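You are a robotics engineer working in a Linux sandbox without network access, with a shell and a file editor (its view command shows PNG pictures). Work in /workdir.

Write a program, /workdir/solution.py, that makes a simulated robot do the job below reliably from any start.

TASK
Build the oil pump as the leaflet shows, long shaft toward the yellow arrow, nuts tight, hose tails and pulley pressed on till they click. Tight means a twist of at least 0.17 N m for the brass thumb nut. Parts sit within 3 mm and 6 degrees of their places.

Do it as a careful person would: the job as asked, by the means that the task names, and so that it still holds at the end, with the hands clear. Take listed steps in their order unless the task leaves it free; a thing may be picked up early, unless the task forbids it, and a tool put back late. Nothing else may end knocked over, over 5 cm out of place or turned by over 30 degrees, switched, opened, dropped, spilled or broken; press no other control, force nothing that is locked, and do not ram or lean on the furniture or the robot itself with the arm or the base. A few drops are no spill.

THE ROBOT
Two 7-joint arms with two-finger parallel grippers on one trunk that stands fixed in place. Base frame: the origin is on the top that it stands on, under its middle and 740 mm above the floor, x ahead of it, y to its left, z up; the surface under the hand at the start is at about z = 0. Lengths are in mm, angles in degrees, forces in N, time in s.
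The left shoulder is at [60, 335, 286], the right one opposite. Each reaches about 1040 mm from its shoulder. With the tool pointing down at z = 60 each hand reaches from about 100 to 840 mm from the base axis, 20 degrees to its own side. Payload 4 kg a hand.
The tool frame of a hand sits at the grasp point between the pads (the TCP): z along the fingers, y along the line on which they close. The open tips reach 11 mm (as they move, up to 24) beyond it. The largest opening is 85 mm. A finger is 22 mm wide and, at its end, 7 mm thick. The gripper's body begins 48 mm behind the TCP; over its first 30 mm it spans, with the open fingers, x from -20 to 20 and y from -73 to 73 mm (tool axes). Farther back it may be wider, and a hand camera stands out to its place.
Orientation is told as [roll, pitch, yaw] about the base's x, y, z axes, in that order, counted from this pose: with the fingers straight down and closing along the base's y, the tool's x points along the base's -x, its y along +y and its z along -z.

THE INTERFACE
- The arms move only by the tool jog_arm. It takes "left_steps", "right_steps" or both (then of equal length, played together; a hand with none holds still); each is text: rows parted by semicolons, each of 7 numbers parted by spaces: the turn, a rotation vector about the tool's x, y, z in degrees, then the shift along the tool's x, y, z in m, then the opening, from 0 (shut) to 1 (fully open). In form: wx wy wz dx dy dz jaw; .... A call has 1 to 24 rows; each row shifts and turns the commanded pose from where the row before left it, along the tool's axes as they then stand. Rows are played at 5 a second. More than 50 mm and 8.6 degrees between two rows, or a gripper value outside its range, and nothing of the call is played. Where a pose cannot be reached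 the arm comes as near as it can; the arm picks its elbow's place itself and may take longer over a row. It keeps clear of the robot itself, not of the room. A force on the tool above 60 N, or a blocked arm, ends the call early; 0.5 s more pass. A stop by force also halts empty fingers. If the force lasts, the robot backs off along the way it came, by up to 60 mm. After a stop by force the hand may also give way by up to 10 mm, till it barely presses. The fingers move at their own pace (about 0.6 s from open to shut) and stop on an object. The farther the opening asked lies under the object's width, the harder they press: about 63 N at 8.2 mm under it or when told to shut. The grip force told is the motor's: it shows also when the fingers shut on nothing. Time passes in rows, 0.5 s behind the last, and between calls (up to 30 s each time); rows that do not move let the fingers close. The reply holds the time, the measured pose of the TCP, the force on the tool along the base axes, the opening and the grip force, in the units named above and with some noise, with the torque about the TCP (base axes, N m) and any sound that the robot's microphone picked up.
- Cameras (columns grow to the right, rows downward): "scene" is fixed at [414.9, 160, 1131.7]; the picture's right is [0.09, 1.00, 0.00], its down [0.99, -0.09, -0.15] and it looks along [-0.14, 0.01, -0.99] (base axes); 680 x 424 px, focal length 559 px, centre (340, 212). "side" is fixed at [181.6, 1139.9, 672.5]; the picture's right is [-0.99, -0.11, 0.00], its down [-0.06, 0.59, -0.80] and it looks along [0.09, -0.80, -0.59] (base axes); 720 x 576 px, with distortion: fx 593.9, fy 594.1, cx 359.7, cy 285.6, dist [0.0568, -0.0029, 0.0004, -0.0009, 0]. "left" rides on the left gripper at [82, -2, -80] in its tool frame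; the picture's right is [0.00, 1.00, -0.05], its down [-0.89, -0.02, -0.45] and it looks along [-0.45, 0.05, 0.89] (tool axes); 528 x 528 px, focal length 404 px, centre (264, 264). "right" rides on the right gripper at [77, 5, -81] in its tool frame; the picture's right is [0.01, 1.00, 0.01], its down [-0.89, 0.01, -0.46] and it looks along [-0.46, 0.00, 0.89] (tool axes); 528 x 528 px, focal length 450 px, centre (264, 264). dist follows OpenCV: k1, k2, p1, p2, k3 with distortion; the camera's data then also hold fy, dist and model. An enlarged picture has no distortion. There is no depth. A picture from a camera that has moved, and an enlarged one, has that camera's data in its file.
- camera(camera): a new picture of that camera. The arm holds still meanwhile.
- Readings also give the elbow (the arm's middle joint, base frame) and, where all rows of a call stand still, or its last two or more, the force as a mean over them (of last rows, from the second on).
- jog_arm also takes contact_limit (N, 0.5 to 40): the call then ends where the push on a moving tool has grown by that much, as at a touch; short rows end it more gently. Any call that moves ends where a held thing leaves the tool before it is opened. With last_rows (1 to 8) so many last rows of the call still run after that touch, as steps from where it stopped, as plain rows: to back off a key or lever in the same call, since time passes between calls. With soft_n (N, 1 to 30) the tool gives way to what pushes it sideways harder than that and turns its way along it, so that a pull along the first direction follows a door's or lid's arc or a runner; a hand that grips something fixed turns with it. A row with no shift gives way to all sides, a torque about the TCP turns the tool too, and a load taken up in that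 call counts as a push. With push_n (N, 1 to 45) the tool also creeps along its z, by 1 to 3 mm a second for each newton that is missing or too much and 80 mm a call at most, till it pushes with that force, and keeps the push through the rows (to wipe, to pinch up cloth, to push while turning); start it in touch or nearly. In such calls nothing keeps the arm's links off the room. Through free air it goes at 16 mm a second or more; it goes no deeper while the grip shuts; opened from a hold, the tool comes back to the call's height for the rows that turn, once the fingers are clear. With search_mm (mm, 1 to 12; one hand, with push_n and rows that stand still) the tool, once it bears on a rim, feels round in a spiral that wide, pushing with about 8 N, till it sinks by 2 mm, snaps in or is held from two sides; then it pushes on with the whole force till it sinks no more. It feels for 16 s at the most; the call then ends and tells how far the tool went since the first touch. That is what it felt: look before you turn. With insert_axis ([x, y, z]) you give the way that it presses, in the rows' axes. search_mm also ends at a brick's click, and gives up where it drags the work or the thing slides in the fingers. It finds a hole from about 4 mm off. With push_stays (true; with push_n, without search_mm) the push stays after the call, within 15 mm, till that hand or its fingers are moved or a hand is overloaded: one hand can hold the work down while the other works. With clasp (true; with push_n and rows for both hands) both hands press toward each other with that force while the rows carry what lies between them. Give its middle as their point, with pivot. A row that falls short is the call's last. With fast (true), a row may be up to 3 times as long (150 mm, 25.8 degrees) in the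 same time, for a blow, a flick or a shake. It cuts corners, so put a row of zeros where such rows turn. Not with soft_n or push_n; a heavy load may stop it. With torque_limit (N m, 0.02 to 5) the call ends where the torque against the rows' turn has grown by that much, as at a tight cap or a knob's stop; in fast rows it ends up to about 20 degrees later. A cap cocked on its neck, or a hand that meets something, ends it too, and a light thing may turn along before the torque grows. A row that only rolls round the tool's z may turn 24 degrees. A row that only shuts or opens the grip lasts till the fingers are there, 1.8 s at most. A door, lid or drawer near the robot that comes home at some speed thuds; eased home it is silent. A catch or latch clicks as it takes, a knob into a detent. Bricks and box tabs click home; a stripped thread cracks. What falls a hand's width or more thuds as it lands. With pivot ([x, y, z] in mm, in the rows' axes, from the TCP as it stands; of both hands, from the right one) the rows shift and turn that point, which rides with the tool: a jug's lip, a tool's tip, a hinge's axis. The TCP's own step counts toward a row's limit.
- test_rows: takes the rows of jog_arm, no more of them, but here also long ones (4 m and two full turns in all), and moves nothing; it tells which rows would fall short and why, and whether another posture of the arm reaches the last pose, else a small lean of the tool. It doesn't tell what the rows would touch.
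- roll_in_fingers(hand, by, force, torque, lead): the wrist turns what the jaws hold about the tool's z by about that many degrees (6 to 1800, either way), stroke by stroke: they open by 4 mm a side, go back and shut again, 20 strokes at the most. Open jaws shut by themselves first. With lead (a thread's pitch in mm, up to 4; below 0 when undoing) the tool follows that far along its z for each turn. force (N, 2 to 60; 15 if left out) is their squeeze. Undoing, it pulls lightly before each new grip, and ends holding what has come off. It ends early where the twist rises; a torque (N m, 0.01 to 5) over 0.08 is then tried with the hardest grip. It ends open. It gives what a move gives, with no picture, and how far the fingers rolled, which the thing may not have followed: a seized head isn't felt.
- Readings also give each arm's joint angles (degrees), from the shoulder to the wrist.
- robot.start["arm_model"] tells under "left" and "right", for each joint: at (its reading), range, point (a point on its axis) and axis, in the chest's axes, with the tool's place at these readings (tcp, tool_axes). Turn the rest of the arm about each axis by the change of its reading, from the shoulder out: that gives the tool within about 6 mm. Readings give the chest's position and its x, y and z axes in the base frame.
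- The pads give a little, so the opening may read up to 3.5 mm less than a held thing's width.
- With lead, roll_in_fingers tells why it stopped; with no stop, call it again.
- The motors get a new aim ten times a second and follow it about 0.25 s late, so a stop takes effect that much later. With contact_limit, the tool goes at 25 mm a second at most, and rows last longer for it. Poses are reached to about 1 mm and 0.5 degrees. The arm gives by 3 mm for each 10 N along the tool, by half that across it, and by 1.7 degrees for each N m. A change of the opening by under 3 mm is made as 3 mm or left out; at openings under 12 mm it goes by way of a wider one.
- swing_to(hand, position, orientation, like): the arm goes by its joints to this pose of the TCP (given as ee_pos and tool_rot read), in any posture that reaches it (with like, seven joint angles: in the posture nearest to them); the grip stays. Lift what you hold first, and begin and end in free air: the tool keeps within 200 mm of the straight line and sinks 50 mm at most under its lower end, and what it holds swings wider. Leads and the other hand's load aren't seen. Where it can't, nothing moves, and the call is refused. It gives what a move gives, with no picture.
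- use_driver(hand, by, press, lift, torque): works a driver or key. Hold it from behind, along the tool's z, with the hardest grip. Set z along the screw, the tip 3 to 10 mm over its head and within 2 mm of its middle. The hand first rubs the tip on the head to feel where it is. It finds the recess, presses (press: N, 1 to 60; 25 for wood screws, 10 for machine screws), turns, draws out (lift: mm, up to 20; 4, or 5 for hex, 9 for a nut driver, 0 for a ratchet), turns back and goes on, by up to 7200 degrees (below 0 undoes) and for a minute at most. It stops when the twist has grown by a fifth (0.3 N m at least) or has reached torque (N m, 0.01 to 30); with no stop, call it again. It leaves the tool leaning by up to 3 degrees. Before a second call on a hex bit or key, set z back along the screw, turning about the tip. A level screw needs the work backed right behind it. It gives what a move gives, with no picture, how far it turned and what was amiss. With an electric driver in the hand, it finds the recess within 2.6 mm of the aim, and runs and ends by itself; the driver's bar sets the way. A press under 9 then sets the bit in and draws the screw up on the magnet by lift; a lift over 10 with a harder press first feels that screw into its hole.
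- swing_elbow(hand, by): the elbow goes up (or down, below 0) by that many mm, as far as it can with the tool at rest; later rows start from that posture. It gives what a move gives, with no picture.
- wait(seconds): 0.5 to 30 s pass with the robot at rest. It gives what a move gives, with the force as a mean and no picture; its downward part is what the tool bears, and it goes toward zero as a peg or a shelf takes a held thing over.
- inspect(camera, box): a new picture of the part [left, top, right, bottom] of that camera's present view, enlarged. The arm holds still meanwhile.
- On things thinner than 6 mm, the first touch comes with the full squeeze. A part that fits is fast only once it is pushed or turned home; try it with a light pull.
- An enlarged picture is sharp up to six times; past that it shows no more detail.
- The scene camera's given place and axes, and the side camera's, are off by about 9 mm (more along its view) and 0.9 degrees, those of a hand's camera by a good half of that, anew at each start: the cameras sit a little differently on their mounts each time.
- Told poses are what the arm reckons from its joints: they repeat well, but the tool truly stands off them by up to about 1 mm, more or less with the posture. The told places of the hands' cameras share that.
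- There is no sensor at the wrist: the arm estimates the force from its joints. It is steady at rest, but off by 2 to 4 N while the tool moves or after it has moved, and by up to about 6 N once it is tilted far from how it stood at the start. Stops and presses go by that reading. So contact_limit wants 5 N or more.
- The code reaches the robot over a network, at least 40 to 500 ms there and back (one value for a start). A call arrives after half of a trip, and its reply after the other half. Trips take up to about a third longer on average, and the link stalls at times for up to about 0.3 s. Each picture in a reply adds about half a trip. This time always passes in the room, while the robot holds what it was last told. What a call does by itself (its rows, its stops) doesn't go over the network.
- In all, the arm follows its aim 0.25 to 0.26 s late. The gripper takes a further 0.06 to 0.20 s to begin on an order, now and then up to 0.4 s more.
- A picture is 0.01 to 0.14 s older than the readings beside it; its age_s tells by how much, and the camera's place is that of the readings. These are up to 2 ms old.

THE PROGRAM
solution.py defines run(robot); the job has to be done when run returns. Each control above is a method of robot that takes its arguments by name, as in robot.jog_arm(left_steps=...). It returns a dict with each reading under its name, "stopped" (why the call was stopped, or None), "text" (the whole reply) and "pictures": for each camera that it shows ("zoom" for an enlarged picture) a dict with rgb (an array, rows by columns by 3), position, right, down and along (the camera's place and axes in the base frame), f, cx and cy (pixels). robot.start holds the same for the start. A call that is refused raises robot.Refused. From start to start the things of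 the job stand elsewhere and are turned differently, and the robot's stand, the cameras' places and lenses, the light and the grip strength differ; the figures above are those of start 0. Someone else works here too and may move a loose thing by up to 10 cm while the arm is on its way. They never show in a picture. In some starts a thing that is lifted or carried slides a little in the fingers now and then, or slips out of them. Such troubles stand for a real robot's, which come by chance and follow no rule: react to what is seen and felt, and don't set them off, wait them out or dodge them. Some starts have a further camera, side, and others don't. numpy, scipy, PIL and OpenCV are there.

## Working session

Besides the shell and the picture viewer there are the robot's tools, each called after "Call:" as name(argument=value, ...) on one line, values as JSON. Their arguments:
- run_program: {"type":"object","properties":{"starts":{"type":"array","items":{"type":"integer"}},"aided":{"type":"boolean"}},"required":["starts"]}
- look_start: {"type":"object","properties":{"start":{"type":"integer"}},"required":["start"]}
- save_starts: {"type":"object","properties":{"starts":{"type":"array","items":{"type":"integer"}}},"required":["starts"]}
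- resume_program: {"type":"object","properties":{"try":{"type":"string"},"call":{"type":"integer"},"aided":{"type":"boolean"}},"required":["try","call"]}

Start 0 reads:
t: 0.0
left_ee_pos: [433.9, 542.7, 316.2]
left_tool_rot: [0.0, 0.0, 0.0]
left_force: [0.0, 0.0, 0.0]
left_moment: [0.0, 0.0, 0.0]
left_opening: 85.3
left_finger_force: 0.1
left_joint angles: [-4.8, 18.3, 35.0, 85.6, -10.5, 79.5, -139.7]
left_elbow: [194.1, 348.1, 684.1]
right_ee_pos: [376.4, 3.4, 298.2]
right_tool_rot: [0.0, -0.1, 0.0]
right_force: [0.0, 0.0, 0.0]
right_moment: [0.0, 0.0, 0.0]
right_opening: 85.3
right_finger_force: 0.0
right_joint angles: [46.4, 21.3, 0.1, 81.5, 0.0, 77.1, 133.7]
right_elbow: [169.1, -223.1, 678.1]
chest position: [-0.1, -0.0, 285.9]
chest axes: [[1.0, 0.0001, 0.0], [-0.0001, 1.0, 0.0], [0.0, 0.0, 1.0]]
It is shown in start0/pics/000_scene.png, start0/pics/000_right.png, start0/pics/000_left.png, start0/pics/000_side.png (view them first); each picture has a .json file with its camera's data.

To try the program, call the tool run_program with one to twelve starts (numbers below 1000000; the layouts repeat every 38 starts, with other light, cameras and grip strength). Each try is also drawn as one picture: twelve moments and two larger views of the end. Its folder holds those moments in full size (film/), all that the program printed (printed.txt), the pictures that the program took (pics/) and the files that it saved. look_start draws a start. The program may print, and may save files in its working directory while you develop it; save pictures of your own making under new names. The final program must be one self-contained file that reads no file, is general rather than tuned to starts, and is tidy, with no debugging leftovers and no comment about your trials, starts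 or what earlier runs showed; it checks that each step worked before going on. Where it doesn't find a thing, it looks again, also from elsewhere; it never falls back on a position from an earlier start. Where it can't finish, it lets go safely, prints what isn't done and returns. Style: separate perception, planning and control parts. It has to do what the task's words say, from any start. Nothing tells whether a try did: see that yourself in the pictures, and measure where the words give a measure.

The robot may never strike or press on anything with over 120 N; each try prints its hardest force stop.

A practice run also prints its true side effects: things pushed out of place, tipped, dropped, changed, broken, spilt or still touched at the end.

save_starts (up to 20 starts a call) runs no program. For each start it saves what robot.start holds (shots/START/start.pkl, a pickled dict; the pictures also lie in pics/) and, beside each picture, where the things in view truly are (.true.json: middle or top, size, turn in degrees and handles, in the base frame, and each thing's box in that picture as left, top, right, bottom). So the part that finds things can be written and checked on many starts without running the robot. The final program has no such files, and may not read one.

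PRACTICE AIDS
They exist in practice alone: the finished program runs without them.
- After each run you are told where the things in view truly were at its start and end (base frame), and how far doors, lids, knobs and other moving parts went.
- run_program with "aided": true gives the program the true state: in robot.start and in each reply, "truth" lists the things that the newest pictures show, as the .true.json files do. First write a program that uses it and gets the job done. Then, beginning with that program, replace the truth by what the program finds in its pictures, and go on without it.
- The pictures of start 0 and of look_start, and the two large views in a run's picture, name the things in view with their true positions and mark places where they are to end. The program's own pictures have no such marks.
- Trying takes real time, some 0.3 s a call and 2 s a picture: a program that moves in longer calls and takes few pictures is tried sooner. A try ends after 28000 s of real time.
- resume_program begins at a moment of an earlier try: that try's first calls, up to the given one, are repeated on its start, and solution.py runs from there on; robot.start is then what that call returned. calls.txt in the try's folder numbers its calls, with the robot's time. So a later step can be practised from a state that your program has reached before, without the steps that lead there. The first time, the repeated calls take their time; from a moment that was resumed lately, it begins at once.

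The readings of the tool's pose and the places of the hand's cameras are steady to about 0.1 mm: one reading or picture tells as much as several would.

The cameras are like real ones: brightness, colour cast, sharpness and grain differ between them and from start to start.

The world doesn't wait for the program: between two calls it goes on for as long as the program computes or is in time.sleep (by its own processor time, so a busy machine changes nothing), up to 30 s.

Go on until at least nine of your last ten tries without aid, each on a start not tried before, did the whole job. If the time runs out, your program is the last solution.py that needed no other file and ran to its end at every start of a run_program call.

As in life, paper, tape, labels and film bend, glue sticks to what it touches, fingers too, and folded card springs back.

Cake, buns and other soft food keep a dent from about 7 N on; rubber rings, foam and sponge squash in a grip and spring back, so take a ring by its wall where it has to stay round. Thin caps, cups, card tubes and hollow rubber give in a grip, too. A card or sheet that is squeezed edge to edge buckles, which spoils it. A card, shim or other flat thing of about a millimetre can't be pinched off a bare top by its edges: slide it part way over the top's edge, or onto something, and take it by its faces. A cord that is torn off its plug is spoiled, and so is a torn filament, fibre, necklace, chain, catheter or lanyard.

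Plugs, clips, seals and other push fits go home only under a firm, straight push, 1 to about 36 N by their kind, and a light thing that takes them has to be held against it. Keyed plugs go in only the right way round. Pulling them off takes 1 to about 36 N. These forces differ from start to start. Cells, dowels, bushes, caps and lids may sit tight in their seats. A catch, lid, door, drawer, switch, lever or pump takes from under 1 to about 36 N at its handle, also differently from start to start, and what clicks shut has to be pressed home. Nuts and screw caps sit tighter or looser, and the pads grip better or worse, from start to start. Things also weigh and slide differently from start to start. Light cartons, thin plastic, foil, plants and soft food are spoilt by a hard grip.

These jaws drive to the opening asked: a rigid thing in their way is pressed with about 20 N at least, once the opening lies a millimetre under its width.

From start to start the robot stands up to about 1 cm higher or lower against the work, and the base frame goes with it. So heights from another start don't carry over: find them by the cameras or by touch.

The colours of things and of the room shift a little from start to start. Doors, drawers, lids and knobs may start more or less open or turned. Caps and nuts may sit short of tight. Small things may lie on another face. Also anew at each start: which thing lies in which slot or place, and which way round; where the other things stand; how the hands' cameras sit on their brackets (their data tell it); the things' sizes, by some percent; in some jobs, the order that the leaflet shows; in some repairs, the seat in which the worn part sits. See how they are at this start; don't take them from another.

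```bash
cd /workdir; ls -laR . | head -50; cat start0/pics/*.json; nproc; free -g; python3 -V
```

```text
.:
total 16
drwxr-xr-x  4 agent agent 4096 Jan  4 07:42 .
drwxr-xr-x 22 root  root  4096 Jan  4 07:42 ..
drwxr-xr-x  2 agent agent 4096 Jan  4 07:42 pics
drwxr-xr-x  3 agent agent 4096 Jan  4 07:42 start0

./pics:
total 8
drwxr-xr-x 2 agent agent 4096 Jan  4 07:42 .
drwxr-xr-x 4 agent agent 4096 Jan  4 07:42 ..

./start0:
total 12
drwxr-xr-x 3 agent agent 4096 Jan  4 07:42 .
drwxr-xr-x 4 agent agent 4096 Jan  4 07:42 ..
drwxr-xr-x 2 agent agent 4096 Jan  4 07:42 pics

./start0/pics:
total 1752
drwxr-xr-x 2 agent agent   4096 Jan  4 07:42 .
drwxr-xr-x 3 agent agent   4096 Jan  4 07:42 ..
-rw-r--r-- 1 agent agent    195 Jan  1  1970 000_left.json
-rw-r--r-- 1 agent agent 376712 Jan  1  1970 000_left.png
-rw-r--r-- 1 agent agent    194 Jan  1  1970 000_right.json
-rw-r--r-- 1 agent agent 318482 Jan  1  1970 000_right.png
-rw-r--r-- 1 agent agent    195 Jan  1  1970 000_scene.json
-rw-r--r-- 1 agent agent 430311 Jan  1  1970 000_scene.png
-rw-r--r-- 1 agent agent    275 Jan  1  1970 000_side.json
-rw-r--r-- 1 agent agent 637044 Jan  1  1970 000_side.png
{"position": [352.3, 541.1, 394.9], "right": [0.0002, 0.9987, 0.0518], "down": [0.8944, -0.0234, 0.4465], "along": [0.4471, 0.0463, -0.8933], "f": 404.1, "cx": 264.0, "cy": 264.0, "age_s": 0.019}{"position": [298.3, 8.0, 379.1], "right": [-0.0088, 0.9999, -0.0106], "down": [0.8888, 0.0127, 0.4582], "along": [0.4583, -0.0054, -0.8888], "f": 450.0, "cx": 264.0, "cy": 264.0, "age_s": 0.04}{"position": [414.9, 160.0, 1131.7], "right": [0.0867, 0.9962, 0.0], "down": [0.9857, -0.0857, -0.1452], "along": [-0.1446, 0.0126, -0.9894], "f": 558.6, "cx": 340.0, "cy": 212.0, "age_s": 0.029}{"position": [181.6, 1139.9, 672.5], "right":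 [-0.994, -0.1091, 0.0], "down": [-0.0648, 0.5908, -0.8042], "along": [0.0877, -0.7994, -0.5944], "f": 593.9, "cx": 359.7, "cy": 285.6, "fy": 594.1, "dist": [0.0568, -0.0029, 0.0004, -0.0009, 0], "model": "radial", "age_s": 0.037}2
               total        used        free      shared  buff/cache   available
Mem:               3           0           3           0           0           3
Swap:              0           0           0
Python 3.13.15
```

View /workdir/start0/pics/000_scene.png

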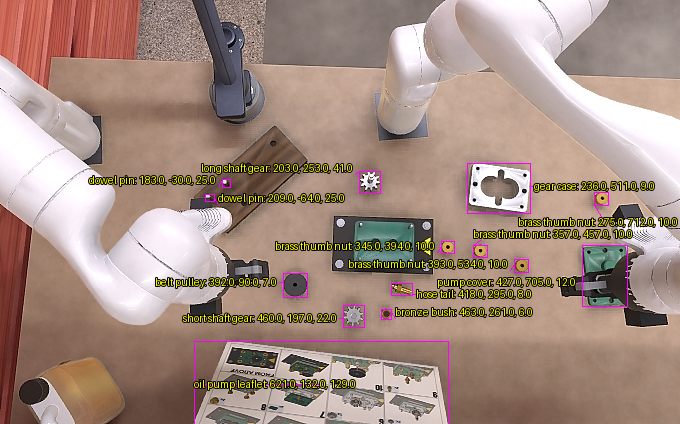

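View /workdir/start0/pics/000_right.png

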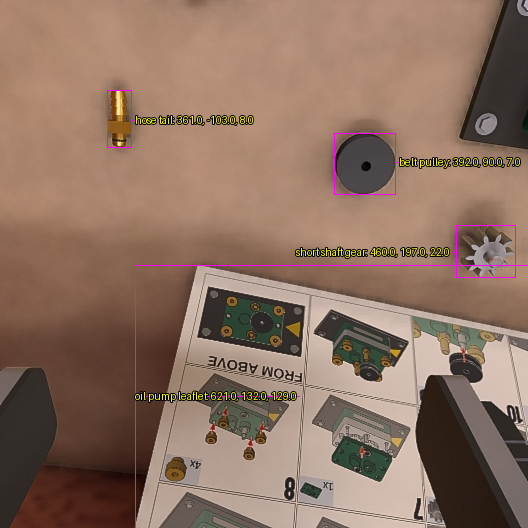

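View /workdir/start0/pics/000_left.png

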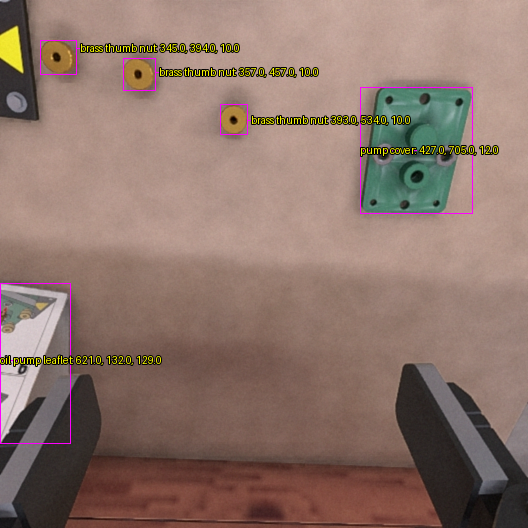

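View /workdir/start0/pics/000_side.png

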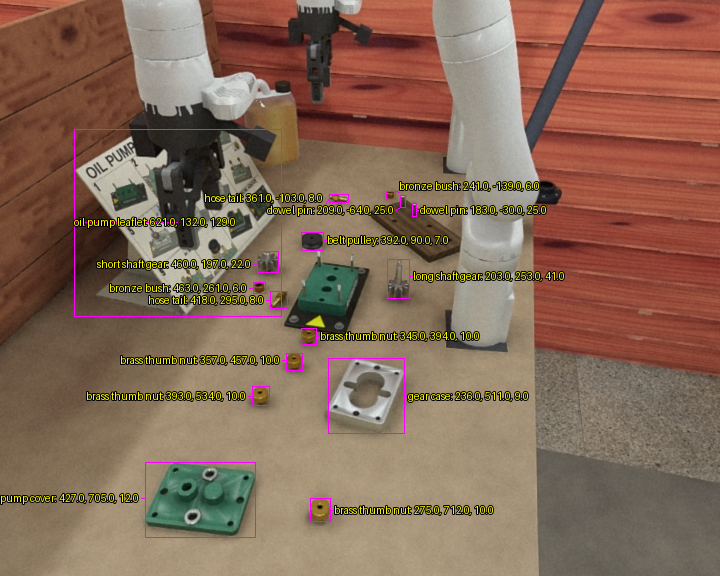

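Call:
save_starts(starts=[0,1,2,3,4,5,6,7,8,9,10,11,12,13,14,15,16,17,18,19])

```text
shots/0: start.pkl, pics/000_scene.true.json, pics/000_right.true.json, pics/000_left.true.json, pics/000_side.true.json
shots/1: start.pkl, pics/000_scene.true.json, pics/000_right.true.json, pics/000_left.true.json, pics/000_side.true.json
shots/2: start.pkl, pics/000_scene.true.json, pics/000_right.true.json, pics/000_left.true.json, pics/000_side.true.json
shots/3: start.pkl, pics/000_scene.true.json, pics/000_right.true.json, pics/000_left.true.json, pics/000_side.true.json
shots/4: start.pkl, pics/000_scene.true.json, pics/000_right.true.json, pics/000_left.true.json, pics/000_side.true.json
shots/5: start.pkl, pics/000_scene.true.json, pics/000_right.true.json, pics/000_left.true.json, pics/000_side.true.json
shots/6: start.pkl, pics/000_scene.true.json, pics/000_right.true.json, pics/000_left.true.json, pics/000_side.true.json
shots/7: start.pkl, pics/000_scene.true.json, pics/000_right.true.json, pics/000_left.true.json, pics/000_side.true.json
shots/8: start.pkl, pics/000_scene.true.json, pics/000_right.true.json, pics/000_left.true.json, pics/000_side.true.json
shots/9: start.pkl, pics/000_scene.true.json, pics/000_right.true.json, pics/000_left.true.json, pics/000_side.true.json
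shots/10: start.pkl, pics/000_scene.true.json, pics/000_right.true.json, pics/000_left.true.json, pics/000_side.true.json
shots/11: start.pkl, pics/000_scene.true.json, pics/000_right.true.json, pics/000_left.true.json, pics/000_side.true.json
shots/12: start.pkl, pics/000_scene.true.json, pics/000_right.true.json, pics/000_left.true.json, pics/000_side.true.json
shots/13: start.pkl, pics/000_scene.true.json, pics/000_right.true.json, pics/000_left.true.json, pics/000_side.true.json
shots/14: start.pkl, pics/000_scene.true.json, pics/000_right.true.json, pics/000_left.true.json, pics/000_side.true.json
shots/15: start.pkl, pics/000_scene.true.json, pics/000_right.true.json, pics/000_left.true.json, pics/000_side.true.json
shots/16: start.pkl, pics/000_scene.true.json, pics/000_right.true.json, pics/000_left.true.json, pics/000_side.true.json
shots/17: start.pkl, pics/000_scene.true.json, pics/000_right.true.json, pics/000_left.true.json, pics/000_side.true.json
shots/18: start.pkl, pics/000_scene.true.json, pics/000_right.true.json, pics/000_left.true.json, pics/000_side.true.json
shots/19: start.pkl, pics/000_scene.true.json, pics/000_right.true.json, pics/000_left.true.json, pics/000_side.true.json
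```

```bash
cd /workdir; ls -R shots | head -40; cat shots/0/pics/*scene.true.json; pip list 2>/dev/null
```

```text
shots:
0
1
10
11
12
13
14
15
16
17
18
19
2
3
4
5
6
7
8
9

shots/0:
pics
start.pkl

shots/0/pics:
000_left.json
000_left.png
000_left.true.json
000_right.json
000_right.png
000_right.true.json
000_scene.json
000_scene.png
000_scene.true.json
000_side.json
000_side.png
000_side.true.json

{"time_s": 0.0, "things": [{"name": "gear case", "centre": [236.0, 511.0, 9.0], "size": [116.0, 86.0, 19.0], "yaw": 77.0, "tilt": 0, "foot_top_z": [0.0, 19.0], "handles": [[209.0, 540.0, 9.0]], "box": [467, 163, 530, 213]}, {"name": "pump cover", "centre": [427.0, 705.0, 12.0], "size": [116.0, 86.0, 25.0], "yaw": 178.0, "tilt": 0, "foot_top_z": [0.0, 24.0], "box": [582, 245, 627, 306]}, {"name": "long shaft gear", "centre": [203.0, 253.0, 41.0], "size": [41.0, 39.0, 82.0], "yaw": -104.0, "tilt": 0, "foot_top_z": [0.0, 82.0], "box": [359, 171, 380, 193]}, {"name": "short shaft gear", "centre": [460.0, 197.0, 22.0], "size": [41.0, 39.0, 44.0], "yaw": 170.0, "tilt": 0, "foot_top_z": [0.0, 43.0], "box": [343, 305, 364, 327]}, {"name": "bronze bush", "centre": [463.0, 261.0, 6.0], "size": [19.0, 19.0, 13.0], "yaw": 67.0, "tilt": 0, "foot_top_z": [0.0, 13.0], "box": [381, 309, 391, 319]}, {"name": "dowel pin", "centre": [183.0, -30.0, 25.0], "size": [10.0, 10.0, 40.0], "yaw": -155.0, "tilt": 0, "foot_top_z": [5.0, 45.0], "box": [222, 179, 230, 187]}, {"name": "bronze bush", "centre": [241.0, -139.0, 6.0], "size": [19.0, 19.0, 13.0], "yaw": 43.0, "tilt": 0, "foot_top_z": [0.0, 13.0]}, {"name": "dowel pin", "centre": [209.0, -64.0, 25.0], "size": [10.0, 10.0, 40.0], "yaw": 145.0, "tilt": 0, "foot_top_z": [5.0, 45.0], "box": [205, 194, 214, 201]}, {"name": "hose tail", "centre": [361.0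, -103.0, 8.0], "size": [16.0, 19.0, 40.0], "yaw": 176.0, "tilt": 96, "foot_top_z": [-3.0, 18.0]}, {"name": "hose tail", "centre": [418.0, 295.0, 8.0], "size": [16.0, 19.0, 40.0], "yaw": 66.0, "tilt": 96, "foot_top_z": [-3.0, 18.0], "box": [391, 283, 412, 295]}, {"name": "brass thumb nut", "centre": [393.0, 534.0, 10.0], "size": [24.0, 24.0, 20.0], "yaw": 127.0, "tilt": 0, "foot_top_z": [0.0, 20.0], "box": [514, 259, 528, 272]}, {"name": "brass thumb nut", "centre": [275.0, 712.0, 10.0], "size": [24.0, 24.0, 20.0], "yaw": -44.0, "tilt": 0, "foot_top_z": [0.0, 20.0], "box": [594, 192, 608, 205]}, {"name": "brass thumb nut", "centre": [345.0, 394.0, 10.0], "size": [24.0, 24.0, 20.0], "yaw": -16.0, "tilt": 0, "foot_top_z": [0.0, 20.0], "box": [441, 241, 454, 253]}, {"name": "brass thumb nut", "centre": [357.0, 457.0, 10.0], "size": [24.0, 24.0, 20.0], "yaw": -18.0, "tilt": 0, "foot_top_z": [0.0, 20.0], "box": [473, 245, 487, 257]}, {"name": "belt pulley", "centre": [392.0, 90.0, 7.0], "size": [46.0, 46.0, 15.0], "yaw": -16.0, "tilt": 0, "foot_top_z": [0.0, 15.0], "box": [283, 273, 307, 297]}, {"name": "oil pump leaflet", "centre": [621.0, 132.0, 129.0], "size": [408.0, 187.0, 258.0], "yaw": -102.0, "tilt": 0, "foot_top_z": [0.0, 257.0], "box": [194, 341, 448, 424]}]}
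```

```bash
cd /workdir; python3 -c "
import pickle,json
s=pickle.load(open('shots/0/start.pkl','rb'))
for k,v in s.items():
    if k=='pictures':
        for c,p in v.items(): print(c,{a:(b if a!='rgb' else b.shape) for a,b in p.items()})
    else: print(k,repr(v))
import numpy,scipy,cv2,PIL
print(numpy.__version__,scipy.__version__,cv2.__version__,PIL.__version__)
"; python3 -m pip list 2>/dev/null; which gcc g++ cc clang; python3 -c "import torch"; python3 -c "import matplotlib"; python3 -c "import sklearn"; python3 -c "import numba"
```

```text
stopped None
text 't: 0.0\nleft_ee_pos: [433.9, 542.7, 316.2]\nleft_tool_rot: [0.0, 0.0, 0.0]\nleft_force: [0.0, 0.0, 0.0]\nleft_moment: [0.0, 0.0, 0.0]\nleft_opening: 85.3\nleft_finger_force: 0.1\nleft_joint angles: [-4.8, 18.3, 35.0, 85.6, -10.5, 79.5, -139.7]\nleft_elbow: [194.1, 348.1, 684.1]\nright_ee_pos: [376.4, 3.4, 298.2]\nright_tool_rot: [0.0, -0.1, 0.0]\nright_force: [0.0, 0.0, 0.0]\nright_moment: [0.0, 0.0, 0.0]\nright_opening: 85.3\nright_finger_force: 0.0\nright_joint angles: [46.4, 21.3, 0.1, 81.5, 0.0, 77.1, 133.7]\nright_elbow: [169.1, -223.1, 678.1]\nchest position: [-0.1, -0.0, 285.9]\nchest axes: [[1.0, 0.0001, 0.0], [-0.0001, 1.0, 0.0], [0.0, 0.0, 1.0]]'
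t 0.0
left_ee_pos [433.9, 542.7, 316.2]
left_tool_rot [0.0, 0.0, 0.0]
left_force [0.0, 0.0, 0.0]
left_moment [0.0, 0.0, 0.0]
left_opening 85.3
left_finger_force 0.1
left_joint angles [-4.8, 18.3, 35.0, 85.6, -10.5, 79.5, -139.7]
left_elbow [194.1, 348.1, 684.1]
right_ee_pos [376.4, 3.4, 298.2]
right_tool_rot [0.0, -0.1, 0.0]
right_force [0.0, 0.0, 0.0]
right_moment [0.0, 0.0, 0.0]
right_opening 85.3
right_finger_force 0.0
right_joint angles [46.4, 21.3, 0.1, 81.5, 0.0, 77.1, 133.7]
right_elbow [169.1, -223.1, 678.1]
chest position [-0.1, -0.0, 285.9]
chest axes [[1.0, 0.0001, 0.0], [-0.0001, 1.0, 0.0], [0.0, 0.0, 1.0]]
scene {'position': array([ 414.9,  160. , 1131.7]), 'right': array([0.0867, 0.9962, 0.    ]), 'down': array([ 0.9857, -0.0857, -0.1452]), 'along': array([-0.1446,  0.0126, -0.9894]), 'f': 558.6, 'cx': 340.0, 'cy': 212.0, 'age_s': 0.029, 'rgb': (424, 680, 3)}
right {'position': array([298.3,   8. , 379.1]), 'right': array([-0.0088,  0.9999, -0.0106]), 'down': array([0.8888, 0.0127, 0.4582]), 'along': array([ 0.4583, -0.0054, -0.8888]), 'f': 450.0, 'cx': 264.0, 'cy': 264.0, 'age_s': 0.04, 'rgb': (528, 528, 3)}
left {'position': array([352.3, 541.1, 394.9]), 'right': array([2.000e-04, 9.987e-01, 5.180e-02]), 'down': array([ 0.8944, -0.0234,  0.4465]), 'along': array([ 0.4471,  0.0463, -0.8933]), 'f': 404.1, 'cx': 264.0, 'cy': 264.0, 'age_s': 0.019, 'rgb': (528, 528, 3)}
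side {'position': array([ 181.6, 1139.9,  672.5]), 'right': array([-0.994 , -0.1091,  0.    ]), 'down': array([-0.0648,  0.5908, -0.8042]), 'along': array([ 0.0877, -0.7994, -0.5944]), 'f': 593.9, 'cx': 359.7, 'cy': 285.6, 'fy': 594.1, 'dist': array([ 0.0568, -0.0029,  0.0004, -0.0009,  0.    ]), 'model': 'radial', 'age_s': 0.037, 'rgb': (576, 720, 3)}
arm_model {'left': {'at': [-4.76, 18.26, 35.03, 85.59, -10.55, 79.47, -139.65], 'range': [[-175.0, 175.0], [-126.0, 126.0], [-175.0, 175.0], [2.0, 145.0], [-175.0, 175.0], [-117.0, 117.0], [-175.0, 175.0]], 'point': [[60.0, 330.0, -128.3], [59.6, 335.4, 0.0], [124.7, 347.2, 199.8], [194.3, 347.7, 398.5], [354.3, 475.5, 359.2], [433.8, 542.9, 339.8], [433.9, 542.7, 172.4]], 'axis': [[0.0, 0.0, -1.0], [-0.0831, 0.9965, 0.0], [0.3123, 0.026, 0.9496], [-0.6112, 0.7707, 0.1799], [0.7491, 0.6367, -0.1828], [-0.6477, 0.7619, -0.0001], [0.0, -0.0001, -1.0]], 'slides': [False, False, False, False, False, False, False], 'tcp': [433.9, 542.7, 30.3], 'tool_axes': [[-1.0, -0.0003, 0.0], [-0.0003, 1.0, -0.0001], [0.0, -0.0001, -1.0]]}, 'right': {'at': [46.42, 21.32, 0.09, 81.54, 0.01, 77.11, 133.67], 'range': [[-175.0, 175.0], [-126.0, 126.0], [-175.0, 175.0], [2.0, 145.0], [-175.0, 175.0], [-117.0, 117.0], [-175.0, 175.0]], 'point': [[60.0, -330.0, -128.3], [63.9, -333.7, 0.0], [121.2, -282.7, 196.0], [169.3, -222.9, 392.0], [305.1, -71.5, 345.6], [376.2, 3.3, 322.0], [376.3, 3.4, 154.6]], 'axis': [[0.0, 0.0, 1.0], [-0.7244, 0.6894, 0.0], [-0.2506, -0.2633, -0.9316], [-0.7234, 0.6905, -0.0006], [-0.6732, -0.7051, 0.2226], [-0.7234, 0.6904, -0.0008], [-0.001, 0.0001, 1.0]], 'slides': [False, False, False, False, False, False, False], 'tcp': [376.4, 3.4, 12.5], 'tool_axes': [[-1.0, -0.0001, -0.001], [-0.0001, 1.0, -0.0001], [0.001, -0.0001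, -1.0]]}}
2.3.5 1.16.1 4.12.0 12.3.0which: no gcc in (/usr/local/sbin:/usr/local/bin:/usr/sbin:/usr/bin:/sbin:/bin)
which: no g++ in (/usr/local/sbin:/usr/local/bin:/usr/sbin:/usr/bin:/sbin:/bin)
which: no cc in (/usr/local/sbin:/usr/local/bin:/usr/sbin:/usr/bin:/sbin:/bin)
which: no clang in (/usr/local/sbin:/usr/local/bin:/usr/sbin:/usr/bin:/sbin:/bin)
Traceback (most recent call last):
  File "<string>", line 1, in <module>
    import torch
ModuleNotFoundError: No module named 'torch'
Traceback (most recent call last):
  File "<string>", line 1, in <module>
    import matplotlib
ModuleNotFoundError: No module named 'matplotlib'
Traceback (most recent call last):
  File "<string>", line 1, in <module>
    import sklearn
ModuleNotFoundError: No module named 'sklearn'
Traceback (most recent call last):
  File "<string>", line 1, in <module>
    import numba
ModuleNotFoundError: No module named 'numba'
```

```bash
cd /workdir; mkdir -p v; python3 -c "
from PIL import Image
for part in range(2):
    W=Image.new('RGB',(680*3,424*3))
    for i in range(9):
        W.paste(Image.open(f'shots/{part*9+i+1}/pics/000_scene.png'),((i%3)*680,(i//3)*424))
    W.save(f'v/scenes{part}.png')
"
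```

```text
(no output)
```

View /workdir/v/scenes0.png

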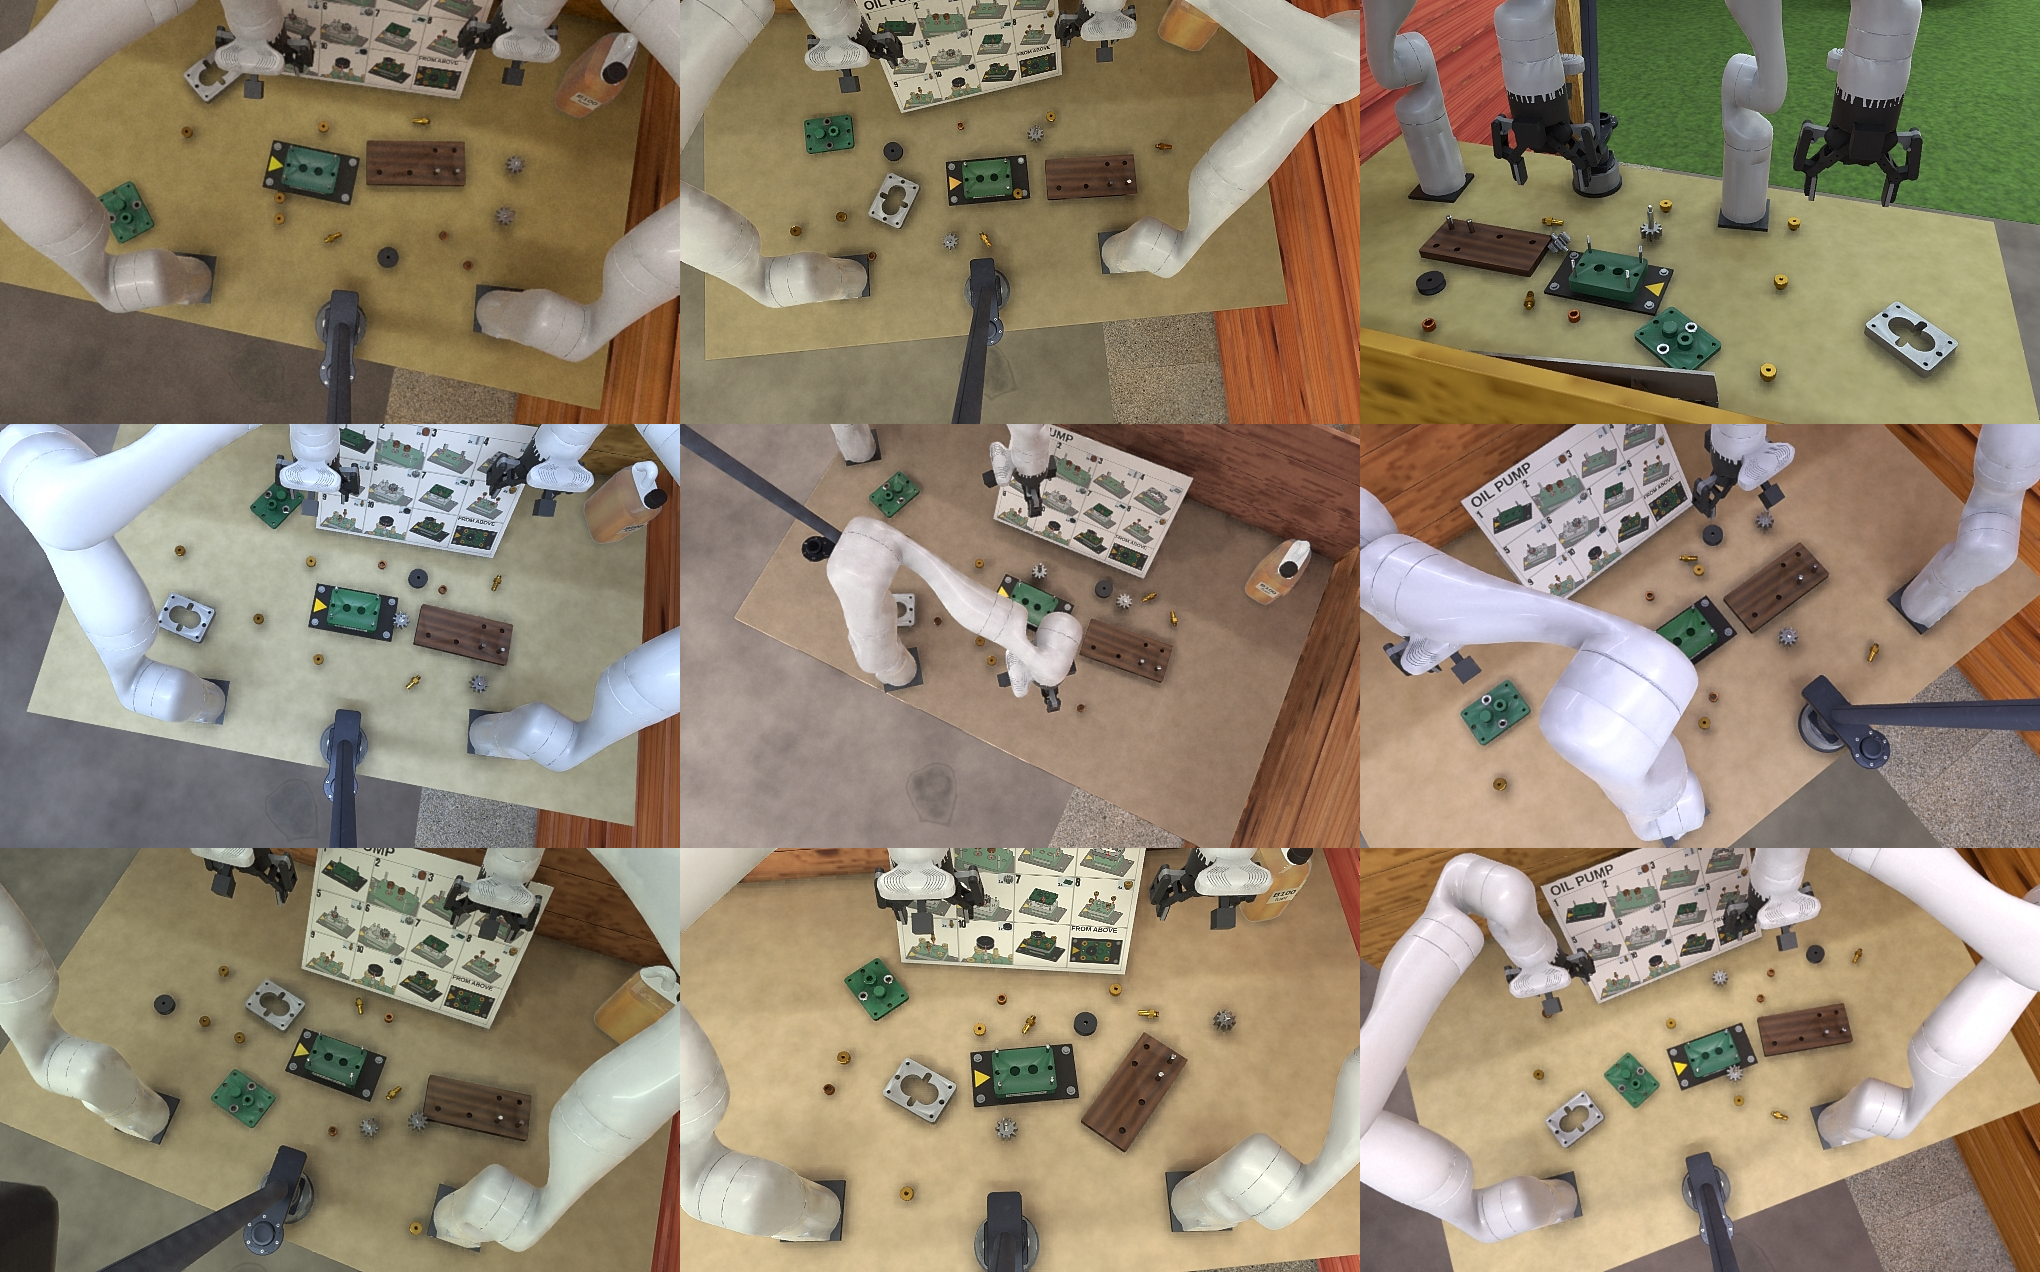

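Call:
save_starts(starts=[20,21,22,23,24,25,26,27,28,29,30,31,32,33,34,35,36,37,38,39])

```text
shots/20: start.pkl, pics/000_scene.true.json, pics/000_right.true.json, pics/000_left.true.json, pics/000_side.true.json
shots/21: start.pkl, pics/000_scene.true.json, pics/000_right.true.json, pics/000_left.true.json, pics/000_side.true.json
shots/22: start.pkl, pics/000_scene.true.json, pics/000_right.true.json, pics/000_left.true.json, pics/000_side.true.json
shots/23: start.pkl, pics/000_scene.true.json, pics/000_right.true.json, pics/000_left.true.json, pics/000_side.true.json
shots/24: start.pkl, pics/000_scene.true.json, pics/000_right.true.json, pics/000_left.true.json, pics/000_side.true.json
shots/25: start.pkl, pics/000_scene.true.json, pics/000_right.true.json, pics/000_left.true.json, pics/000_side.true.json
shots/26: start.pkl, pics/000_scene.true.json, pics/000_right.true.json, pics/000_left.true.json, pics/000_side.true.json
shots/27: start.pkl, pics/000_scene.true.json, pics/000_right.true.json, pics/000_left.true.json, pics/000_side.true.json
shots/28: start.pkl, pics/000_scene.true.json, pics/000_right.true.json, pics/000_left.true.json, pics/000_side.true.json
shots/29: start.pkl, pics/000_scene.true.json, pics/000_right.true.json, pics/000_left.true.json, pics/000_side.true.json
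shots/30: start.pkl, pics/000_scene.true.json, pics/000_right.true.json, pics/000_left.true.json, pics/000_side.true.json
shots/31: start.pkl, pics/000_scene.true.json, pics/000_right.true.json, pics/000_left.true.json, pics/000_side.true.json
shots/32: start.pkl, pics/000_scene.true.json, pics/000_right.true.json, pics/000_left.true.json, pics/000_side.true.json
shots/33: start.pkl, pics/000_scene.true.json, pics/000_right.true.json, pics/000_left.true.json, pics/000_side.true.json
shots/34: start.pkl, pics/000_scene.true.json, pics/000_right.true.json, pics/000_left.true.json, pics/000_side.true.json
shots/35: start.pkl, pics/000_scene.true.json, pics/000_right.true.json, pics/000_left.true.json, pics/000_side.true.json
shots/36: start.pkl, pics/000_scene.true.json, pics/000_right.true.json, pics/000_left.true.json, pics/000_side.true.json
shots/37: start.pkl, pics/000_scene.true.json, pics/000_right.true.json, pics/000_left.true.json, pics/000_side.true.json
shots/38: start.pkl, pics/000_scene.true.json, pics/000_right.true.json, pics/000_left.true.json, pics/000_side.true.json
shots/39: start.pkl, pics/000_scene.true.json, pics/000_right.true.json, pics/000_left.true.json, pics/000_side.true.json
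```

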